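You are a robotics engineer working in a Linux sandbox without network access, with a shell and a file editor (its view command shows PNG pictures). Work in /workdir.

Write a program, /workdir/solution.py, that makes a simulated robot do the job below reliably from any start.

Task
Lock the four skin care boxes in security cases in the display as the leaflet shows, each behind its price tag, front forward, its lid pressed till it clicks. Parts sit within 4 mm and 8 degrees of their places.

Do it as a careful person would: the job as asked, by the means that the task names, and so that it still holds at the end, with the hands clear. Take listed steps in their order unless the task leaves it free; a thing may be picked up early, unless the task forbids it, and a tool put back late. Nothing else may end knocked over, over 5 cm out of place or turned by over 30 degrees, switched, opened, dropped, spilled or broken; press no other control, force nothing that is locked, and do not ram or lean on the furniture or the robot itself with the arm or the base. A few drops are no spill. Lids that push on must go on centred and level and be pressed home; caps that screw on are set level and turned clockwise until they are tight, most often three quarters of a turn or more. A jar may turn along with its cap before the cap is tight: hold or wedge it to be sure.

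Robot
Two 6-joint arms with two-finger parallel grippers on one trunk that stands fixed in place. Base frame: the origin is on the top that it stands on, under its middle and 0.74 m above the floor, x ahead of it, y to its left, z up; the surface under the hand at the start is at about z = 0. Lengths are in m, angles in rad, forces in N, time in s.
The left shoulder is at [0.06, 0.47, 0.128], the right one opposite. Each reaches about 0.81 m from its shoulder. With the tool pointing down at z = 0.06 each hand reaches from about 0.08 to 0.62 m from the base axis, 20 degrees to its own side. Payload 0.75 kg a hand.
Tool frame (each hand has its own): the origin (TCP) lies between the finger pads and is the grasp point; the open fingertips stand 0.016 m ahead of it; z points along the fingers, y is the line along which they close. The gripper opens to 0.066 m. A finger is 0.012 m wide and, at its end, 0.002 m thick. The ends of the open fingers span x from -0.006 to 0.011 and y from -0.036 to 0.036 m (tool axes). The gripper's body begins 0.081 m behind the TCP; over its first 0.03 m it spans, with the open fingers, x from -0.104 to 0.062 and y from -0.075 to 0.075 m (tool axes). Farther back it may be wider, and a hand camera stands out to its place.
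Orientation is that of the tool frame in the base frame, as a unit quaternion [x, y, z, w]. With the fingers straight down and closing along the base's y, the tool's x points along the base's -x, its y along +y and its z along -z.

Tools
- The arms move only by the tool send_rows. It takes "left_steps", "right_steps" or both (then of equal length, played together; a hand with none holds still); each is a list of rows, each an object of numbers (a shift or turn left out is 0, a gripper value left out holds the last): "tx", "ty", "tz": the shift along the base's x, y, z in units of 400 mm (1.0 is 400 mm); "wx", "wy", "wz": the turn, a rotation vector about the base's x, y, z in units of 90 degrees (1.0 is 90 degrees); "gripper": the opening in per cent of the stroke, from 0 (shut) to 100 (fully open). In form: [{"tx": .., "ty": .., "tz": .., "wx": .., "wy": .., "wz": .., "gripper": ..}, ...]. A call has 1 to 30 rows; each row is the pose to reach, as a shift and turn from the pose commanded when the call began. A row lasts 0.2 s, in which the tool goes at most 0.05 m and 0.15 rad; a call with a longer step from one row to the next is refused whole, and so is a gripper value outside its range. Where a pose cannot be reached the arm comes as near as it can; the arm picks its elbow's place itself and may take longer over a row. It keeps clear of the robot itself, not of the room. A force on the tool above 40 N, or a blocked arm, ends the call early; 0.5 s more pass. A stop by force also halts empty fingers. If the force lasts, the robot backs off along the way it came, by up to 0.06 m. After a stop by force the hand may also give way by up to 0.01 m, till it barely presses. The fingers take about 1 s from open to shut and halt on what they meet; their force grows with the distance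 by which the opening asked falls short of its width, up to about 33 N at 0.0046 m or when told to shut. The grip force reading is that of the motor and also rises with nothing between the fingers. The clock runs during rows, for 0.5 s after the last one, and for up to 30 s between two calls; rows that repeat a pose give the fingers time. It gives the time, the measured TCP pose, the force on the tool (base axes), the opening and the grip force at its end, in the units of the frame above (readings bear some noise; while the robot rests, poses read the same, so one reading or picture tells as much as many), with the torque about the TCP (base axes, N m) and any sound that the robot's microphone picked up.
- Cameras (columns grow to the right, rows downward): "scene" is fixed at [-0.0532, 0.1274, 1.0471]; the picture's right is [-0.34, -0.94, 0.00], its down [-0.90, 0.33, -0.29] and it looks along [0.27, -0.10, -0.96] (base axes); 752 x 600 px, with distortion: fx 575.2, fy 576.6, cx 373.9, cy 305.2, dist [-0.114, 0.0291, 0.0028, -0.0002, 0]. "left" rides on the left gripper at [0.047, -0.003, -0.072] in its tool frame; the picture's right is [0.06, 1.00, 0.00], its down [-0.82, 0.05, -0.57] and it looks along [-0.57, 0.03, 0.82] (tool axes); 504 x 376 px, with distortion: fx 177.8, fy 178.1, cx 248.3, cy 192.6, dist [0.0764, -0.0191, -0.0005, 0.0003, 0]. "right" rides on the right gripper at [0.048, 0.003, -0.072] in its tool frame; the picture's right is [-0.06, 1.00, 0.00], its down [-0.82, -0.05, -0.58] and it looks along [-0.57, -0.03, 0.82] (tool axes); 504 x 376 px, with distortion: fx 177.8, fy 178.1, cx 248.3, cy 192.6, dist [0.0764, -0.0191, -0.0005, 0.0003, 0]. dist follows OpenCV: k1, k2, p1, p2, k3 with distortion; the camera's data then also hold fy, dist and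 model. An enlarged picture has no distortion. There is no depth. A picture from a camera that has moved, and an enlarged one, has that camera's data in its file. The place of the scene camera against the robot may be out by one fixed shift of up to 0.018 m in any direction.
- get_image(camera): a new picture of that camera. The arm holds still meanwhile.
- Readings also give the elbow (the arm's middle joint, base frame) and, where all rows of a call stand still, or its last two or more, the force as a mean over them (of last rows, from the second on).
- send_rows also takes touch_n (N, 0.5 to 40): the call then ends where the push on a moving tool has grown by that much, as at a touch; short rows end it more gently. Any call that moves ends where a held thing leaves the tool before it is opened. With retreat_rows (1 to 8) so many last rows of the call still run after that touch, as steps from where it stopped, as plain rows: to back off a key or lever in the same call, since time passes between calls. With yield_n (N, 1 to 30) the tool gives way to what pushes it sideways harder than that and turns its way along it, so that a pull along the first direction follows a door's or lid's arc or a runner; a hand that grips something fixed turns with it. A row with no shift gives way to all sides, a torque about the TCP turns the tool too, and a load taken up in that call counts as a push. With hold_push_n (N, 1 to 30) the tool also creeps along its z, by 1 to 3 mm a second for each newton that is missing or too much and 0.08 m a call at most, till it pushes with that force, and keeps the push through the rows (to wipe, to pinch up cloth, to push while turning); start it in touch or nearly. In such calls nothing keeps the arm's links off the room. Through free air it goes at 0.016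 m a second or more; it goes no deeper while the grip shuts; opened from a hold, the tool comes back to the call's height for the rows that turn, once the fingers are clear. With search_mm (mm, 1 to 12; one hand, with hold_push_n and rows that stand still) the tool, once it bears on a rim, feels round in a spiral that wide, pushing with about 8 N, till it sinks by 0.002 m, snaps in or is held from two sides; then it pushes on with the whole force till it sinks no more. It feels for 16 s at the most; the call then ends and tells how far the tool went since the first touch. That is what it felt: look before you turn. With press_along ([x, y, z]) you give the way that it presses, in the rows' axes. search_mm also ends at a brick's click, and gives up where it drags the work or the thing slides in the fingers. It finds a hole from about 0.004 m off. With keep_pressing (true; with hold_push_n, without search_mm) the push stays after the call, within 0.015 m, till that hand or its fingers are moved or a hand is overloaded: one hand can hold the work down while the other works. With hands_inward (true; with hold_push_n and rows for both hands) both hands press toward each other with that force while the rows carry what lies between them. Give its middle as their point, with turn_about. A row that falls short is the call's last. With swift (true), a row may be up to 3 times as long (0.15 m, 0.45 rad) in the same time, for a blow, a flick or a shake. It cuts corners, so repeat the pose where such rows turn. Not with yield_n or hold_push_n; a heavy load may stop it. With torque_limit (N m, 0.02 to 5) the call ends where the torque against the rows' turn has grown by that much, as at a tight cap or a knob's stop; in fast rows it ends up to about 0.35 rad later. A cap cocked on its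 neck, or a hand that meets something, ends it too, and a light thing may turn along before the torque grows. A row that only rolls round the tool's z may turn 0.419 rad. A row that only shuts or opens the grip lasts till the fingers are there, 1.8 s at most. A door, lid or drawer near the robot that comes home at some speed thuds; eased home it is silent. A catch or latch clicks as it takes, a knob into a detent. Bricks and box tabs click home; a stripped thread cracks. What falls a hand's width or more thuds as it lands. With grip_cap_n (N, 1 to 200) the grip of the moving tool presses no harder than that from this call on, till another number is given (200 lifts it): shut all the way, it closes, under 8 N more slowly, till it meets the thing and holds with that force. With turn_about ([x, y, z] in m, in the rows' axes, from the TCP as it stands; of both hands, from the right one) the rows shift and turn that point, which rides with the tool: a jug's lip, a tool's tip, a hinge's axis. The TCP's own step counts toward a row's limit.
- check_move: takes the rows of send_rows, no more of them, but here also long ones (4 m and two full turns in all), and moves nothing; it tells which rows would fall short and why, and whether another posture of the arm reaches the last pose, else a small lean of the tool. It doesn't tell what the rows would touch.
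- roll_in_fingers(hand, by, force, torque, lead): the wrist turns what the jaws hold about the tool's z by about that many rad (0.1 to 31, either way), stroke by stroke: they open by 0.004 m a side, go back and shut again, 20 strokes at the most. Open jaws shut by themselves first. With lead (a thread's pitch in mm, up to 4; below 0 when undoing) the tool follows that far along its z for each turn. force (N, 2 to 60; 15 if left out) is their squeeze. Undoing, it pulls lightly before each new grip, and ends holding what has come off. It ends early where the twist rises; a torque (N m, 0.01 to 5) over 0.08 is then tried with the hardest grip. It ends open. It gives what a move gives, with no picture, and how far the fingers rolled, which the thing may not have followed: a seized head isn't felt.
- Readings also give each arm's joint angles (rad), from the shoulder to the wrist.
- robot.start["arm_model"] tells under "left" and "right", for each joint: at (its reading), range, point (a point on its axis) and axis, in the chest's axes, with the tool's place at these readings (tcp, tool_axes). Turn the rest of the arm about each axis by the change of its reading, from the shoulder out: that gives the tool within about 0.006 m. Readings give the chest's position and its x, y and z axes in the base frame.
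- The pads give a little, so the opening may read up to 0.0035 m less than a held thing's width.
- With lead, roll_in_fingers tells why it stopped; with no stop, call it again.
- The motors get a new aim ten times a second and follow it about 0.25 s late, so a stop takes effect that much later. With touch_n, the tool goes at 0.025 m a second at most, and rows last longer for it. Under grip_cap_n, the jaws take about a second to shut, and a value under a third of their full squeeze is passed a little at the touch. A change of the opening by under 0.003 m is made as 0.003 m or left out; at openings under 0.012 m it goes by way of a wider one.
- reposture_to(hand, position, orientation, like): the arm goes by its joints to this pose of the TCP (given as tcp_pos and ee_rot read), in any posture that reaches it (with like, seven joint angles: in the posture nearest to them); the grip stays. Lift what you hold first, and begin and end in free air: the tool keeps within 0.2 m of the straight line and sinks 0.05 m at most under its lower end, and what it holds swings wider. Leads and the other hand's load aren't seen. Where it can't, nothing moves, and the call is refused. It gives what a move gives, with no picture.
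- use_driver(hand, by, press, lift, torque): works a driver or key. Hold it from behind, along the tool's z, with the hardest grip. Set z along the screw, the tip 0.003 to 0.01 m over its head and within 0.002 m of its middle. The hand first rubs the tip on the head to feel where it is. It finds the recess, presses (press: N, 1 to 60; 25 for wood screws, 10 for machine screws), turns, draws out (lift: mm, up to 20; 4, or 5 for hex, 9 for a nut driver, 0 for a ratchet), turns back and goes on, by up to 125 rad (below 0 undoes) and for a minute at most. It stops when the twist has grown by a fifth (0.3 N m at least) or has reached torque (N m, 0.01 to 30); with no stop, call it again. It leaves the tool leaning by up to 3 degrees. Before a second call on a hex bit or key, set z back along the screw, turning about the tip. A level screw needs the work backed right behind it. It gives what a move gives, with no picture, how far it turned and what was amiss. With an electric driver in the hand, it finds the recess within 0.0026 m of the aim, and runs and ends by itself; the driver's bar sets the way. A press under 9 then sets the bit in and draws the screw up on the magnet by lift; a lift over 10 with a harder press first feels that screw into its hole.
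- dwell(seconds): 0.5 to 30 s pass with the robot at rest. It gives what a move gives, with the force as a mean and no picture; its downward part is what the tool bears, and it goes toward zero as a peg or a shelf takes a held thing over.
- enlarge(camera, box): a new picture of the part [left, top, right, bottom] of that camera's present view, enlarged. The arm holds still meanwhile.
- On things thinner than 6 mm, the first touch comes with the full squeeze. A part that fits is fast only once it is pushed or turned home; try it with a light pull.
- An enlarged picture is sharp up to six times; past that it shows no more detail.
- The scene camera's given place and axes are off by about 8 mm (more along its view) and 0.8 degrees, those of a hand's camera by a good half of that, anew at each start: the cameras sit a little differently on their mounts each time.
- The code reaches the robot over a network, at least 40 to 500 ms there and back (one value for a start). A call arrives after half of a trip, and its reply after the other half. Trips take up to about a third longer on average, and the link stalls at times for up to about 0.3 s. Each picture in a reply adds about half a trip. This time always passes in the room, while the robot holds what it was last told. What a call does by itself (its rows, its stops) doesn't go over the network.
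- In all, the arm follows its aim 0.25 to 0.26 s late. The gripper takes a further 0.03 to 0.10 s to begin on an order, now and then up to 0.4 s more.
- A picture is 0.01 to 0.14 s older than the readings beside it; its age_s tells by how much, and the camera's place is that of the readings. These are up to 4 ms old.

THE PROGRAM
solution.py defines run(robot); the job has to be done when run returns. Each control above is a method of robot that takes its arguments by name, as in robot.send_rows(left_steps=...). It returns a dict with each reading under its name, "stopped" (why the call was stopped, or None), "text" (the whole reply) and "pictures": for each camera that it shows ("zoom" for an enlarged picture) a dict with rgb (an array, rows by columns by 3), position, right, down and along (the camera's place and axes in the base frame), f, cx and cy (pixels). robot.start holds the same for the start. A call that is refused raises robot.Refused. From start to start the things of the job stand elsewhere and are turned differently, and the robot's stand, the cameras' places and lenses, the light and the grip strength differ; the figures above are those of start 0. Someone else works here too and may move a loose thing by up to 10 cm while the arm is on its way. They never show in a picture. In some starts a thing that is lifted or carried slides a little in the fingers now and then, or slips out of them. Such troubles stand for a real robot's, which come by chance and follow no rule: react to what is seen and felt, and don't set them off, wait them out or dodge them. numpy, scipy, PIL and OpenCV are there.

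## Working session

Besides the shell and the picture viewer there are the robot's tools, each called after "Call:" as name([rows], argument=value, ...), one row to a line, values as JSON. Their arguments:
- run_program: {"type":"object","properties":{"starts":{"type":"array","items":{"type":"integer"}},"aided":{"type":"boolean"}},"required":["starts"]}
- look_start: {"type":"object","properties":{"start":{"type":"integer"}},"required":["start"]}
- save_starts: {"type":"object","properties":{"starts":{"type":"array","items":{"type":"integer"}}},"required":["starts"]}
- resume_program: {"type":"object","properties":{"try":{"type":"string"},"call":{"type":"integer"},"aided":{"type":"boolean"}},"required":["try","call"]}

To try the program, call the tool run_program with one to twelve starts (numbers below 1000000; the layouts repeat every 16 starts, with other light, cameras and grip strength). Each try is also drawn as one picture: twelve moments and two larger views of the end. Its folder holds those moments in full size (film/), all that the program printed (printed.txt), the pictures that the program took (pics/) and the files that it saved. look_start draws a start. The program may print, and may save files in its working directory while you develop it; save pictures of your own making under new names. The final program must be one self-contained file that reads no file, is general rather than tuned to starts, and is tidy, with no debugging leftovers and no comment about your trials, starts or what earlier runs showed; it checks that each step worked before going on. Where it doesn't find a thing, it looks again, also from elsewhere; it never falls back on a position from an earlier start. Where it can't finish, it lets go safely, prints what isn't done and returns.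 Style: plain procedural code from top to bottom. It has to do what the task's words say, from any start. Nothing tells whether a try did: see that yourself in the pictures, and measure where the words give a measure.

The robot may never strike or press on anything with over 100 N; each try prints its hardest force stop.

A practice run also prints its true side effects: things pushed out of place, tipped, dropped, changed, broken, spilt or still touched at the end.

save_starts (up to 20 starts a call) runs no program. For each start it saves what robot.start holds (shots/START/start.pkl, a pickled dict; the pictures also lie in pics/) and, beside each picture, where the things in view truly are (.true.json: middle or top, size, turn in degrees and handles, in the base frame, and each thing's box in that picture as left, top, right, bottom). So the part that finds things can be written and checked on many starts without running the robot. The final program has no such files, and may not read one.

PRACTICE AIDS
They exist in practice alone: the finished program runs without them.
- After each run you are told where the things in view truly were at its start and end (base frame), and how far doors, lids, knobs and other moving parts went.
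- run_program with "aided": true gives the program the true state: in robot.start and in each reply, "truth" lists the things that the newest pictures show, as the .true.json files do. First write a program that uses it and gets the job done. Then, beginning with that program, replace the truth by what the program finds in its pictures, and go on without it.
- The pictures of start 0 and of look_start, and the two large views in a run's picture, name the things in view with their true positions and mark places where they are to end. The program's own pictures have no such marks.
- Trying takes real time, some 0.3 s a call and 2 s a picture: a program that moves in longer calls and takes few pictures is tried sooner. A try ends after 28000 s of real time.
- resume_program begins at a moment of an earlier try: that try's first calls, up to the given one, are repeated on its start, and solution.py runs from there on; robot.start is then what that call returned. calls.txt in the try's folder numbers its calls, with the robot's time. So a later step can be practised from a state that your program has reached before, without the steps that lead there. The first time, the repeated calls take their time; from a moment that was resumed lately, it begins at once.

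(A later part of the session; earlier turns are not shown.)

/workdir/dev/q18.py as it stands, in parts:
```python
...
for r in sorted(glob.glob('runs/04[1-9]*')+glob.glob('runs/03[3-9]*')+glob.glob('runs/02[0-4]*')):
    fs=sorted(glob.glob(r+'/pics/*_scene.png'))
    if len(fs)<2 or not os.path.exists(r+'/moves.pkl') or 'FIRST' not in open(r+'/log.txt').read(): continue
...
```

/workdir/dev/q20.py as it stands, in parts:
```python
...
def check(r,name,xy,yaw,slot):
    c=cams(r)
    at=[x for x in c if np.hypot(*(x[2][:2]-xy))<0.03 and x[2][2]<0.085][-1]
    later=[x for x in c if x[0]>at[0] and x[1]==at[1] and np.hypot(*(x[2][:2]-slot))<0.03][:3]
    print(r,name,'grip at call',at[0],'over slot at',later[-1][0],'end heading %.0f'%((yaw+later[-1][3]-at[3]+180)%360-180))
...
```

Call:
run_program(starts=[140004,150005,160006,170008,180009,190014])

```text
start 140004: the program ran to its end; ended at 487 s after 360 calls; force stops 0; side effects: none; picture: runs/058_start140004/film.png
truly, at the start (base frame, m): tall security case middle [0.468, 0.249, 0.043], turned -58.0 degrees; serum box middle [0.181, -0.131, 0.049], turned -88.0 degrees; wide security case middle [0.373, 0.218, 0.025], turned -86.0 degrees; night cream box middle [0.336, -0.33, 0.031], turned -67.0 degrees; wide security case middle [0.378, -0.079, 0.025], turned 6.0 degrees; day cream box middle [0.369, 0.09, 0.031], turned -98.0 degrees; tall security case middle [0.328, -0.228, 0.043], turned -97.0 degrees; sun fluid box middle [0.314, 0.474, 0.049], turned -92.0 degrees; tall lock lid middle [0.228, 0.274, 0.017], turned -48.0 degrees; wide lock lid middle [0.14, 0.287, 0.017], turned -67.0 degrees; wide lock lid middle [0.138, -0.249, 0.017], turned -55.0 degrees;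 tall lock lid middle [0.248, -0.335, 0.017], turned 44.0 degrees; security case leaflet middle [0.606, -0.025, 0.133], turned -72.0 degrees
truly, at the end (base frame, m): tall security case middle [0.264, 0.127, 0.051], turned -180.0 degrees; serum box middle [0.265, 0.127, 0.061], turned -90.0 degrees; wide security case middle [0.266, 0.053, 0.033], turned 90.0 degrees; night cream box middle [0.265, 0.052, 0.043], turned -89.0 degrees; wide security case middle [0.264, -0.035, 0.033], turned -90.0 degrees; tall security case middle [0.264, -0.106, 0.051], turned -90.0 degrees; sun fluid box middle [0.264, -0.106, 0.061], turned -90.0 degrees; tall lock lid middle [0.264, 0.127, 0.103], turned 180.0 degrees; wide lock lid middle [0.266, 0.053, 0.067], turned 90.0 degrees; wide lock lid middle [0.264, -0.035, 0.067], turned 90.0 degrees; tall lock lid middle [0.264, -0.106, 0.103], turned 1.0 degrees; shelf divider middle [0.335, -0.85, 0.037], turned -90.0 degrees; shelf divider middle [0.335, -0.892, 0.037], turned -90.0 degrees; shelf divider middle [0.335, -0.934, 0.037], turned -90.0 degrees; shelf ticket middle [0.26, -1.022, 0.03], turned -90.0 degrees
All four boxes are locked in their cases.

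start 150005: the program ran to its end; ended at 818 s after 592 calls; force stops 0; side effects: none; picture: runs/058_start150005/film.png
truly, at the start (base frame, m): tall security case middle [0.341, 0.385, 0.043], turned -76.0 degrees; serum box middle [0.166, -0.11, 0.049], turned -131.0 degrees; wide security case middle [0.427, 0.28, 0.025], turned -72.0 degrees; night cream box middle [0.441, -0.205, 0.031], turned -96.0 degrees; wide security case middle [0.374, -0.042, 0.025], turned -109.0 degrees; day cream box middle [0.36, 0.188, 0.031], turned 77.0 degrees; tall security case middle [0.432, -0.132, 0.043], turned -75.0 degrees; sun fluid box middle [0.323, 0.481, 0.049], turned -177.0 degrees; tall lock lid middle [0.168, 0.217, 0.017], turned -83.0 degrees; wide lock lid middle [0.218, 0.422, 0.017], turned 176.0 degrees; wide lock lid middle [0.156, -0.243, 0.017], turned -49.0 degrees; tall lock lid middle [0.224, -0.364, 0.017], turned -82.0 degrees; security case leaflet middle [0.58, 0.136, 0.133], turned -92.0 degrees
truly, at the end (base frame, m): tall security case middle [0.264, 0.178, 0.051], turned 90.0 degrees; serum box middle [0.263, 0.177, 0.061], turned -90.0 degrees; wide security case middle [0.266, 0.104, 0.033], turned -90.0 degrees; night cream box middle [0.265, 0.104, 0.043], turned -90.0 degrees; wide security case middle [0.265, 0.015, 0.033], turned -90.0 degrees; day cream box middle [0.265, 0.015, 0.043], turned -91.0 degrees; tall security case middle [0.266, -0.058, 0.051], turned 90.0 degrees; sun fluid box middle [0.265, -0.057, 0.061], turned -90.0 degrees; tall lock lid middle [0.264, 0.178, 0.103], turned 180.0 degrees; wide lock lid middle [0.266, 0.104, 0.067], turned -90.0 degrees; wide lock lid middle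 [0.265, 0.015, 0.067], turned -90.0 degrees; tall lock lid middle [0.266, -0.058, 0.103], turned 0.0 degrees; shelf divider middle [0.335, -0.8, 0.037], turned -90.0 degrees; shelf divider middle [0.335, -0.842, 0.037], turned -90.0 degrees; shelf divider middle [0.335, -0.884, 0.037], turned -90.0 degrees; shelf ticket middle [0.26, -0.972, 0.03], turned -90.0 degrees
All four boxes are locked in their cases.

start 160006: the program ran to its end; ended at 539 s after 578 calls; force stops 0; side effects: none; picture: runs/058_start160006/film.png
truly, at the start (base frame, m): tall security case middle [0.348, 0.325, 0.043], turned -100.0 degrees; serum box middle [0.146, -0.17, 0.049], turned -121.0 degrees; wide security case middle [0.432, 0.158, 0.025], turned -111.0 degrees; night cream box middle [0.437, -0.194, 0.031], turned -91.0 degrees; wide security case middle [0.392, 0.02, 0.025], turned -94.0 degrees; day cream box middle [0.353, 0.106, 0.031], turned -102.0 degrees; tall security case middle [0.346, -0.19, 0.043], turned -92.0 degrees; sun fluid box middle [0.244, 0.448, 0.049], turned -14.0 degrees; tall lock lid middle [0.345, 0.188, 0.017], turned -53.0 degrees; wide lock lid middle [0.271, 0.344, 0.017], turned -89.0 degrees; wide lock lid middle [0.234, -0.29, 0.017], turned -115.0 degrees; tall lock lid middle [0.239, -0.409, 0.017], turned -72.0 degrees; security case leaflet middle [0.613, 0.01, 0.133], turned -90.0 degrees
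truly, at the end (base frame, m): tall security case middle [0.264, 0.127, 0.051], turned -90.0 degrees; serum box middle [0.263, 0.126, 0.061], turned -90.0 degrees; wide security case middle [0.265, -0.033, 0.033], turned 90.0 degrees; night cream box middle [0.265, 0.056, 0.043], turned -90.0 degrees; wide security case middle [0.265, 0.055, 0.033], turned 90.0 degrees; day cream box middle [0.264, -0.034, 0.043], turned -90.0 degrees; tall security case middle [0.264, -0.107, 0.051], turned -180.0 degrees; sun fluid box middle [0.263, -0.106, 0.061], turned -90.0 degrees; tall lock lid middle [0.264, 0.127, 0.103], turned 180.0 degrees; wide lock lid middle [0.265, 0.055, 0.067], turned 90.0 degrees; wide lock lid middle [0.265, -0.033, 0.067], turned 90.0 degrees; tall lock lid middle [0.264, -0.107, 0.103], turned -90.0 degrees; shelf divider middle [0.335, -0.85, 0.037], turned -90.0 degrees; shelf divider middle [0.335, -0.892, 0.037], turned -90.0 degrees; shelf divider middle [0.335, -0.934, 0.037], turned -90.0 degrees; shelf ticket middle [0.26, -1.022, 0.03], turned -90.0 degrees
All four boxes are locked in their cases.

start 170008: the program ran to its end; ended at 575 s after 404 calls; force stops 0; side effects: none; picture: runs/058_start170008/film.png
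truly, at the start (base frame, m): tall security case middle [0.334, 0.414, 0.043], turned -83.0 degrees; serum box middle [0.292, -0.213, 0.049], turned -82.0 degrees; wide security case middle [0.345, 0.315, 0.025], turned -106.0 degrees; night cream box middle [0.415, -0.283, 0.031], turned -86.0 degrees; wide security case middle [0.379, -0.039, 0.025], turned 44.0 degrees; day cream box middle [0.348, 0.09, 0.031], turned -91.0 degrees; tall security case middle [0.417, -0.196, 0.043], turned 154.0 degrees; sun fluid box middle [0.397, 0.464, 0.049], turned 128.0 degrees; tall lock lid middle [0.266, 0.315, 0.017], turned -91.0 degrees; wide lock lid middle [0.144, 0.294, 0.017], turned 66.0 degrees; wide lock lid middle [0.123, -0.157, 0.017], turned -84.0 degrees; tall lock lid middle [0.327, -0.279, 0.017], turned -100.0 degrees; security case leaflet middle [0.594, 0.172, 0.133], turned -71.0 degrees
truly, at the end (base frame, m): tall security case middle [0.265, 0.177, 0.051], turned 180.0 degrees; serum box middle [0.265, 0.176, 0.061], turned -90.0 degrees; wide security case middle [0.264, 0.104, 0.033], turned 90.0 degrees; night cream box middle [0.263, 0.104, 0.043], turned -91.0 degrees; wide security case middle [0.265, 0.016, 0.033], turned -90.0 degrees; day cream box middle [0.265, 0.017, 0.043], turned -90.0 degrees; tall security case middle [0.264, -0.058, 0.051], turned 0.0 degrees; sun fluid box middle [0.266, -0.057, 0.061], turned -90.0 degrees; tall lock lid middle [0.265, 0.177, 0.103], turned 180.0 degrees; wide lock lid middle [0.264, 0.104, 0.067], turned 90.0 degrees; wide lock lid middle [0.265, 0.016, 0.067], turned 90.0 degrees; tall lock lid middle [0.264, -0.058, 0.103], turned -90.0 degrees; shelf divider middle [0.335, -0.8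, 0.037], turned -90.0 degrees; shelf divider middle [0.335, -0.842, 0.037], turned -90.0 degrees; shelf divider middle [0.335, -0.884, 0.037], turned -90.0 degrees; shelf ticket middle [0.26, -0.972, 0.03], turned -90.0 degrees
All four boxes are locked in their cases.

start 180009: the program ran to its end; ended at 512 s after 487 calls; force stops 0; side effects: none; picture: runs/058_start180009/film.png
truly, at the start (base frame, m): tall security case middle [0.323, 0.335, 0.043], turned -83.0 degrees; serum box middle [0.22, -0.285, 0.049], turned -78.0 degrees; wide security case middle [0.39, 0.202, 0.025], turned 12.0 degrees; night cream box middle [0.366, -0.351, 0.031], turned -108.0 degrees; wide security case middle [0.388, -0.135, 0.025], turned 45.0 degrees; day cream box middle [0.396, 0.013, 0.031], turned -119.0 degrees; tall security case middle [0.355, -0.261, 0.043], turned -123.0 degrees; sun fluid box middle [0.48, 0.351, 0.049], turned -19.0 degrees; tall lock lid middle [0.361, 0.114, 0.017], turned -98.0 degrees; wide lock lid middle [0.138, 0.3, 0.017], turned -67.0 degrees; wide lock lid middle [0.144, -0.268, 0.017], turned -76.0 degrees; tall lock lid middle [0.233, -0.4, 0.017], turned -34.0 degrees; security case leaflet middle [0.579, -0.033, 0.133], turned -79.0 degrees
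truly, at the end (base frame, m): tall security case middle [0.266, 0.076, 0.051], turned 180.0 degrees; serum box middle [0.266, 0.077, 0.061], turned -90.0 degrees; wide security case middle [0.266, 0.004, 0.033], turned 90.0 degrees; night cream box middle [0.266, 0.004, 0.043], turned -90.0 degrees; wide security case middle [0.265, -0.083, 0.033], turned 90.0 degrees; day cream box middle [0.265, -0.083, 0.043], turned -90.0 degrees; tall security case middle [0.266, -0.157, 0.051], turned -180.0 degrees; sun fluid box middle [0.267, -0.157, 0.061], turned -90.0 degrees; tall lock lid middle [0.266, 0.076, 0.103], turned 180.0 degrees; wide lock lid middle [0.265, -0.083, 0.067], turned -90.0 degrees; wide lock lid middle [0.266, 0.004, 0.067], turned -90.0 degrees; tall lock lid middle [0.266, -0.157, 0.103], turned -180.0 degrees; shelf divider middle [0.335, -0.9, 0.037], turned -90.0 degrees; shelf ticket middle [0.26, -1.072, 0.03], turned -90.0 degrees; shelf divider middle [0.335, -0.942, 0.037], turned -90.0 degrees; shelf divider middle [0.335, -0.984, 0.037], turned -90.0 degrees
All four boxes are locked in their cases.

start 190014: the program ran to its end; ended at 498 s after 476 calls; force stops 0; side effects: none; picture: runs/058_start190014/film.png
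truly, at the start (base frame, m): tall security case middle [0.279, 0.293, 0.043], turned -75.0 degrees; serum box middle [0.043, -0.187, 0.049], turned -111.0 degrees; wide security case middle [0.285, 0.131, 0.025], turned 52.0 degrees; night cream box middle [0.23, -0.367, 0.031], turned -106.0 degrees; wide security case middle [0.324, -0.15, 0.025], turned -77.0 degrees; day cream box middle [0.304, 0.024, 0.031], turned -75.0 degrees; tall security case middle [0.256, -0.251, 0.043], turned -98.0 degrees; sun fluid box middle [0.369, 0.295, 0.049], turned 120.0 degrees; tall lock lid middle [0.197, 0.184, 0.017], turned -103.0 degrees; wide lock lid middle [0.096, 0.286, 0.017], turned -70.0 degrees; wide lock lid middle [0.052, -0.327, 0.017], turned -76.0 degrees; tall lock lid middle [0.285, -0.474, 0.017], turned -113.0 degrees; security case leaflet middle [0.518, -0.087, 0.133], turned -79.0 degrees
truly, at the end (base frame, m): tall security case middle [0.164, 0.078, 0.051], turned 180.0 degrees; serum box middle [0.164, 0.077, 0.061], turned -91.0 degrees; wide security case middle [0.165, 0.005, 0.033], turned -90.0 degrees; wide security case middle [0.164, -0.085, 0.033], turned -90.0 degrees; tall security case middle [0.165, -0.158, 0.051], turned 90.0 degrees; sun fluid box middle [0.164, -0.157, 0.061], turned -90.0 degrees; tall lock lid middle [0.164, 0.078, 0.103], turned 90.0 degrees; wide lock lid middle [0.165, 0.005, 0.067], turned -90.0 degrees; wide lock lid middle [0.164, -0.085, 0.067], turned -90.0 degrees; tall lock lid middle [0.165, -0.158, 0.103], turned 0.0 degrees; shelf divider middle [0.235, -0.9, 0.037], turned -90.0 degrees; shelf divider middle [0.235, -0.942, 0.037], turned -90.0 degrees; shelf divider middle [0.235,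 -0.984, 0.037], turned -90.0 degrees
All four boxes are locked in their cases.
```

```bash
cd /workdir && md5sum solution.py /tmp/final_v11.py && for r in runs/058_*; do echo $r $(ls $r/pics/*_scene.png | sed 's/.*pics.//; s/_scene.png//' | tr '\n' ' ') "| repostures at" $(grep reposture $r/calls.txt | awk '$1>12{print $1}' | tr '\n' ' '); done
```

```text
7bfca6f4513e752656b02de3fe074ca8  solution.py
7bfca6f4513e752656b02de3fe074ca8  /tmp/final_v11.py
runs/058_start140004 000 008 396 | repostures at
runs/058_start150005 000 010 019 237 629 | repostures at 200 201
runs/058_start160006 000 008 073 615 | repostures at
runs/058_start170008 000 008 030 442 | repostures at
runs/058_start180009 000 008 525 | repostures at
runs/058_start190014 000 008 514 | repostures at
```

```bash
cd /workdir && md5sum solution.py /tmp/final_v11.py && sed -n 1,60p dev/q20.py && echo ---- && sed -n 1,60p dev/q21.py && ls -d */058* runs/058* 2>/dev/null | head -20
```

```text
7bfca6f4513e752656b02de3fe074ca8  solution.py
7bfca6f4513e752656b02de3fe074ca8  /tmp/final_v11.py
import json,glob,sys,numpy as np
def cams(r):
    out=[]
    for f in sorted(glob.glob(r+'/pics/*_left.json')+glob.glob(r+'/pics/*_right.json')):
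        j=json.load(open(f)); hand=f.split('_')[-1][:-5]
        R=np.c_[j['right'],j['down'],j['along']]
        s=1 if hand=='left' else -1
        M=np.c_[[0.06*s,1,0],[-0.82,0.05*s,-0.57],[-0.57,0.03*s,0.82]]
        T=R@np.linalg.inv(M); p=np.array(j['position'])-T@[0.047,-0.003*s,-0.072]
        out.append((int(f.split('/')[-1][:3]),hand,p,np.degrees(np.arctan2(T[1,1],T[0,1]))))
    return out
def check(r,name,xy,yaw,slot):
    c=cams(r)
    at=[x for x in c if np.hypot(*(x[2][:2]-xy))<0.03 and x[2][2]<0.085][-1]
    later=[x for x in c if x[0]>at[0] and x[1]==at[1] and np.hypot(*(x[2][:2]-slot))<0.03][:3]
    print(r,name,'grip at call',at[0],'over slot at',later[-1][0],'end heading %.0f'%((yaw+later[-1][3]-at[3]+180)%360-180))
if __name__=='__main__':
    check('runs/051_start6008','night',(0.415,-0.283),-86,(0.265,0.105))
    check('runs/051_start6008','day',(0.348,0.09),-91,(0.265,0.016))
    check('runs/051_start5015','night',(0.327,-0.279),-97,(0.265,0.104))
----
import glob,sys,cv2,numpy as np
rows=[]
for spec in sys.argv[2:]:
    r,n=spec.split(':'); n=int(n); r=glob.glob('runs/'+r)[0]
    fs=[f for f in sorted(glob.glob(r+'/pics/*.png'))]
    num=lambda f:int(f.split('/')[-1][:3])
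    hand=[f for f in fs if num(f)<n and num(f)>0 and ('left' in f or 'right' in f)][-3:]
    scene=[f for f in fs if 'scene' in f and num(f)<=n][-2:]
    ims=[]
    for f in hand+scene:
        im=cv2.resize(np.clip(cv2.imread(f)*1.4,0,255).astype(np.uint8),(376,290),interpolation=cv2.INTER_AREA)
        cv2.putText(im,r.split('start')[1]+' '+f.split('/')[-1][:-4],(4,16),0,0.55,(0,255,255),2); ims.append(im)
    ims=[np.zeros((290,376,3),np.uint8)]*(5-len(ims))+ims
    rows.append(np.hstack(ims))
cv2.imwrite(sys.argv[1],np.vstack(rows))
runs/058_start140004
runs/058_start140004
runs/058_start150005
runs/058_start150005
runs/058_start160006
runs/058_start160006
runs/058_start170008
runs/058_start170008
runs/058_start180009
runs/058_start180009
runs/058_start190014
runs/058_start190014
```

```bash
cd /workdir && python - <<'E'
import sys; sys.path.insert(0,'dev')
from q20 import check
for a in [('runs/058_start140004','day',(0.369,0.09),-98,(0.264,-0.035)),
          ('runs/058_start190014','night',(0.23,-0.367),-106,(0.165,0.005)),
          ('runs/058_start190014','day',(0.304,0.024),-75,(0.164,-0.085))]:
    try: check(*a)
    except Exception as e: print(a, 'ERR', repr(e))
E
python dev/q21.py view/rec4.png 058_start150005:237 058_start160006:73 058_start170008:30
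for r in runs/058_*; do echo == $r; cat $r/printed.txt | head -30; done
```

```text
runs/058_start140004 day grip at call 152 over slot at 162 end heading -90
runs/058_start190014 night grip at call 216 over slot at 227 end heading -90
runs/058_start190014 day grip at call 237 over slot at 247 end heading -89
== runs/058_start140004
All four boxes are locked in their cases.
== runs/058_start150005
All four boxes are locked in their cases.
== runs/058_start160006
All four boxes are locked in their cases.
== runs/058_start170008
All four boxes are locked in their cases.
== runs/058_start180009
All four boxes are locked in their cases.
== runs/058_start190014
All four boxes are locked in their cases.
```

View /workdir/view/rec4.png

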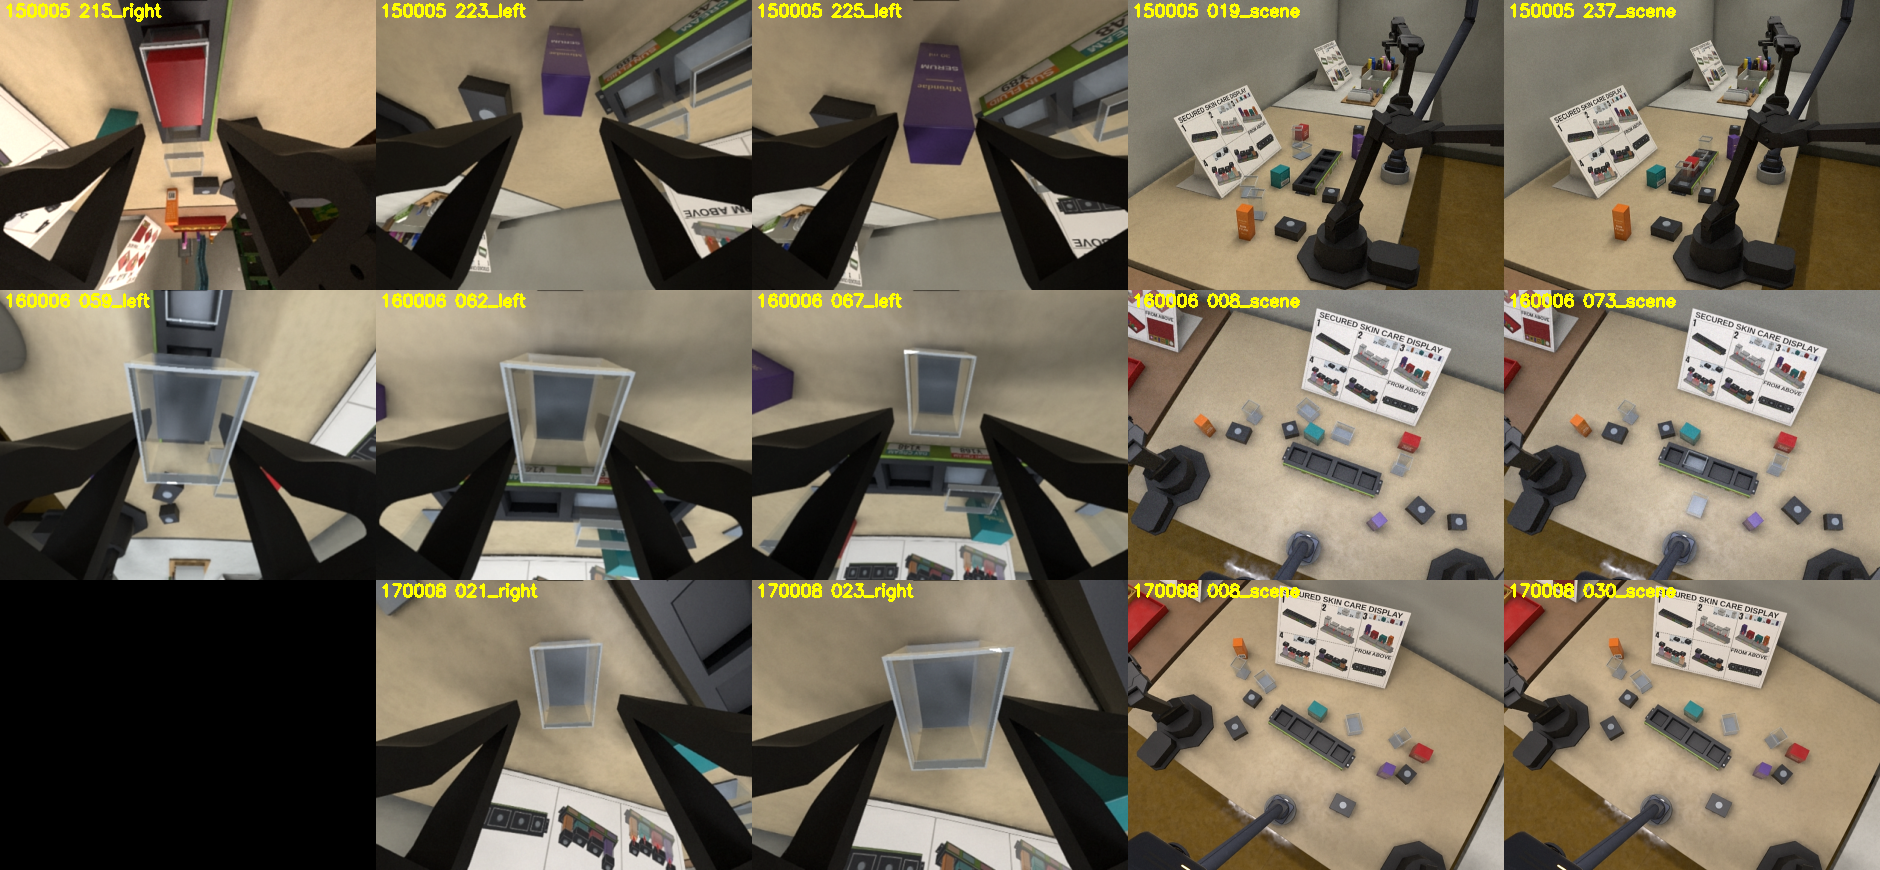

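```bash
cd /workdir && ls runs/058_start150005 && for s in 150005:194:240 160006:48:76 170008:17:34; do IFS=: read n a b <<<$s; echo "=== $n"; awk -v a=$a -v b=$b '{k=$1+0; if(k>=a&&k<=b) print substr($0,1,210)}' runs/058_start$n/calls.txt; done
```

```text
calls.txt
film
film.png
pics
printed.txt
solution.py
=== 150005
194 394.1 s send_rows
195 395.5 s send_rows
196 396.9 s send_rows
197 403.9 s send_rows
198 410.5 s send_rows
199 412.5 s send_rows
200 413.3 s reposture_to
201 414.2 s reposture_to
202 414.3 s get_image
203 414.5 s enlarge
204 414.7 s enlarge
205 414.9 s enlarge
206 415.1 s enlarge
207 415.4 s enlarge
208 415.6 s enlarge
209 429.7 s send_rows
210 429.8 s get_image
211 436.9 s send_rows
212 441.9 s send_rows
213 444.1 s send_rows
214 444.2 s get_image
215 447.8 s send_rows
216 447.9 s get_image
217 454.2 s send_rows
218 461.0 s send_rows
219 467.6 s send_rows
220 468.6 s send_rows
221 468.7 s get_image
222 475.6 s send_rows
223 482.2 s send_rows
224 483.2 s send_rows
225 488.3 s send_rows
226 491.5 s send_rows
227 491.6 s get_image
228 497.8 s send_rows
229 501.0 s send_rows
230 507.9 s send_rows
231 514.7 s send_rows
232 516.7 s send_rows
233 516.8 s get_image
234 518.5 s send_rows
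235 518.6 s get_image
236 519.9 s send_rows
237 520.0 s get_image
238 521.8 s send_rows
239 523.2 s send_rows
240 523.3 s get_image
=== 160006
48 70.3 s get_image
49 71.2 s send_rows
50 73.8 s send_rows
51 73.8 s get_image
52 79.1 s send_rows
53 79.1 s get_image
54 81.5 s send_rows
55 82.5 s send_rows
56 84.1 s send_rows
57 84.2 s get_image
58 85.3 s send_rows
59 87.5 s send_rows
60 94.1 s send_rows
61 95.7 s send_rows
62 95.8 s get_image
63 96.0 s enlarge
64 103.4 s send_rows
65 105.0 s send_rows
66 105.1 s get_image
67 106.8 s send_rows
68 106.8 s get_image
69 108.7 s send_rows
70 110.1 s send_rows
71 110.1 s get_image
72 115.4 s send_rows
73 115.4 s get_image
74 116.7 s send_rows
75 116.8 s get_image
76 118.3 s send_rows
=== 170008
17 28.6 s send_rows
18 28.8 s get_image
19 30.8 s send_rows
20 30.9 s get_image
21 32.0 s send_rows
22 35.2 s send_rows
23 41.9 s send_rows
24 43.4 s send_rows
25 43.5 s get_image
26 43.9 s enlarge
27 44.2 s enlarge
28 44.6 s enlarge
29 51.2 s send_rows
30 52.4 s send_rows
31 52.6 s get_image
32 60.6 s send_rows
33 61.9 s send_rows
34 62.2 s check_move
```

```bash
cd /workdir && grep -n "^def " solution.py | sed -n 1,140p
```

```text
28:def rot_x(a):
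33:def rot_y(a):
38:def rot_z(a):
43:def pose(p=(0, 0, 0), R=np.eye(3)):
50:def inverse(T):
54:def place(T, points):
58:def shifted(T, by):
62:def nudged(T, d):
67:def offset(A, B):
72:def spread(shift_mm, turn_deg):
77:def norm(v):
81:def bearing(v):
85:def unit(v):
119:def edge(a, b, inward, normal, other, outline, crease=(0, 0, 0), width=0.0):
128:def block_edges(middle, size, colour):
138:def outline_edges(corners, colour, normal=UP, width=0.0):
144:def prism_edges(corners, height, colour):
153:def rectangle(x, y, z, half_x, half_y):
157:def circle(x, y, z, radius, n):
163:def finger_outline(side, opening):
167:def shape_from(edges, blocks):
179:def build_shape(kind):
207:def side_on_case(kind):
220:def stand_shape():
230:def upright(T):
234:def side_on(thing, eye):
248:def prepare(raw):
265:def project(picture, camera, points):
272:def pixels_at(image, uv):
278:def in_view(picture, uv):
284:def solid_blocks(things):
288:def hidden(eye, points, blocks, margin=-0.3 * MM):
300:def visible_edges(picture, camera, thing, others=()):
325:def edge_response(picture, edges, reach):
342:def edge_points(picture, edges, reach):
356:def pixel_gradient(picture, camera, points, across):
363:def steady(T):
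368:def fit(pictures, camera, things, reaches=(8, 5, 3, 2, 2), others=()):
429:def best_shifts(picture, edge_sets, radius, step, count=3):
453:def swung(picture, camera, uv, shift):
459:def align(picture, camera, things, others, blur):
483:def match(things):
505:def material_of(kind):
509:def resting(shift_mm, turn_deg):
514:def table_colour(picture, camera):
527:def likeness(picture, camera, material, points):
539:def blurred(grid, width):
543:def footprint(kind, T):
551:def seeds(picture, camera, kind, known, fallen):
580:def stances(kind, fallen):
596:def filled(picture, camera, thing, known):
604:def best_near(picture, camera, kind, seed, known, fallen):
625:def sighted(picture, camera, uv, height):
631:def overlap(a, b):
636:def search(picture, camera, wanted, known, least, fallen=False):
662:def symmetries(kind, tumbled=False):
668:def print_match(picture, camera, kind, T, bands, known):
686:def read_front(picture, camera, thing, others):
699:def read_knob(picture, camera, thing, others):
712:def unread(thing):
717:def read(picture, camera, thing, known):
724:def silhouettes(picture, camera, things, margin):
734:def parts_among(things):
738:def without_parts(picture, camera, things):
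744:def covered_by(picture, camera, chain):
753:def arm_chain(hand, q):
760:def robot_cover(job, picture):
767:def unexplained(job, picture):
778:def changed_patches(picture, camera, changed, size):
794:def attitudes(kind):
804:def flat(T):
808:def half_height(kind, R):
813:def over_display(job, point):
817:def poses_near(job, zoom, kind, spot, turns):
839:def rated(zoom, eye, thing, covers):
846:def seen_twice(job, found):
852:def fits_in_scene(job, picture, kind, enough):
875:def turned_like(T, like, kind):
880:def within(T, other, kind, shift, turn):
885:def afloat(job, thing):
892:def cross_checked(job, picture, camera, guess):
916:def links(hand, q):
928:def tool_pose(hand, q):
932:def joint_angles(hand, T):
943:def joint_room(q):
948:def jacobian(hand, q):
954:def lever(arm_vector):
967:def reading(job, hand):
971:def reposture(job, hand, T):
984:def rows_to(start, poses):
992:def send(job, hand, commands, opening=None):
1019:def lag_scale(hand, q):
1024:def follow(job, hand, path, opening=None):
1044:def timed(hand, corners, speed):
1063:def sag(q, errors):
1067:def foot_error(hand, errors):
1071:def true_tool(hand, q, errors):
1077:def joints_for(job, hand, T):
1085:def joints_now(job, hand):
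1089:def tool_now(job, hand):
1093:def error_gradient(hand, q, errors, mount):
1099:def doubt_at(job, hand, q):
1105:def camera_mount(picture, given):
1117:def mask_fingers(job, hand, picture):
1128:def picture_of(job, camera):
1132:def among(thing, things):
1136:def without(job, thing):
1141:def on_table(job):
1146:def present_grip(picture, arm):
1167:def anchored(job, thing):
1176:def learn_errors(arm, hand, q, camera):
1187:def look(job, hand, focus=(), picture=None):
1243:def confirmed(thing):
1253:def enlarged(job, picture, point):
1264:def calibrated(picture):
1270:def first_survey(job):
1306:def hand_blocks(opening):
1312:def bounds(things):
1316:def obstacles(job, but=()):
1320:def clearance(poses, moving, fixed, most=0.03):
1338:def straight(job, hand, start, end):
1345:def room(q):
1350:def swerved(job, hand, line, by):
1357:def route(job, hand, start, end, moving, fixed, lowest=0.0):
1385:def display_of(job):
1389:def goal_pose(job, kind, slot):
1396:def entry_depth(kind, slot):
1404:def up_axis(T):
1410:def grips(thing, shallow):
1423:def turns_to_go(kind, up):
1428:def reach_cost(job, hand, T, rise, moving, fixed):
1443:def hover_rise(thing, T):
1448:def let_near(job, hand, T, margin):
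1461:def pick_options(job, thing):
1478:def most_lean(kind, slot):
1483:def with_goals(job, options, goals, rise, fixed, lean):
1495:def in_slot(job, slot):
1501:def parts_of(slot):
1506:def lacking(job, slot):
1510:def seats_for(job, kind):
```

```bash
cd /workdir && ls runs/058_start150005/pics | grep png | awk -F_ '$1>=205 && $1<=262' | tr '\n' ' '; echo; cat runs/058_start150005/pics/225_left.json | head -c 700; echo; sed -n 176,203p runs/058_start150005/calls.txt; echo; ls runs/058_start170008/pics | grep png | awk -F_ '$1>=18 && $1<=50' | tr '\n' ' '; echo; ls runs/058_start160006/pics | grep png | awk -F_ '$1>=50 && $1<=95' | tr '\n' ' '; echo; grep -n "reposture(" solution.py
```

```text
205_right.png 207_right.png 209_right.png 211_right.png 215_right.png 223_left.png 225_left.png 237_scene.png 238_zoom.png 239_zoom.png 240_zoom.png 241_zoom.png 242_zoom.png 243_zoom.png 245_right.png 250_right.png 252_right.png 258_left.png 
{"position": [0.1173, -0.0648, 0.148], "right": [0.6268, 0.7786, -0.031], "down": [0.4982, -0.37, 0.7841], "along": [0.599, -0.5069, -0.6198], "f": 177.8, "cx": 248.3, "cy": 192.6, "fy": 178.1, "dist": [0.0764, -0.0191, -0.0005, 0.0003, 0], "model": "radial", "age_s": 0.019}
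176 356.8 s get_image
177 358.2 s send_rows
178 358.3 s get_image
179 359.8 s send_rows
180 360.9 s send_rows
181 362.1 s send_rows
182 362.2 s get_image
183 362.6 s check_move
184 369.6 s send_rows
185 372.2 s send_rows
186 379.3 s send_rows
187 385.9 s send_rows
188 387.9 s send_rows
189 388.0 s get_image
190 389.8 s send_rows
191 390.0 s get_image
192 391.3 s send_rows
193 393.2 s send_rows
194 394.1 s send_rows
195 395.5 s send_rows
196 396.9 s send_rows
197 403.9 s send_rows
198 410.5 s send_rows
199 412.5 s send_rows
200 413.3 s reposture_to
201 414.2 s reposture_to
202 414.3 s get_image
203 414.5 s enlarge

021_right.png 023_right.png 030_scene.png 031_zoom.png 032_zoom.png 033_zoom.png 037_right.png 046_right.png 048_right.png 
052_left.png 056_left.png 059_left.png 062_left.png 067_left.png 073_scene.png 074_zoom.png 078_left.png 080_left.png 084_left.png 086_left.png 089_left.png 091_left.png 095_left.png 
971:def reposture(job, hand, T):
1682:            reposture(job, hand, berths(hand)[0])
1685:        reposture(job, hand, arm["berth"])
2066:            reposture(job, hand, berths(hand)[0])
2067:            reposture(job, hand, job[hand]["berth"])
2108:                reposture(job, hand, reading(job, hand))
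```

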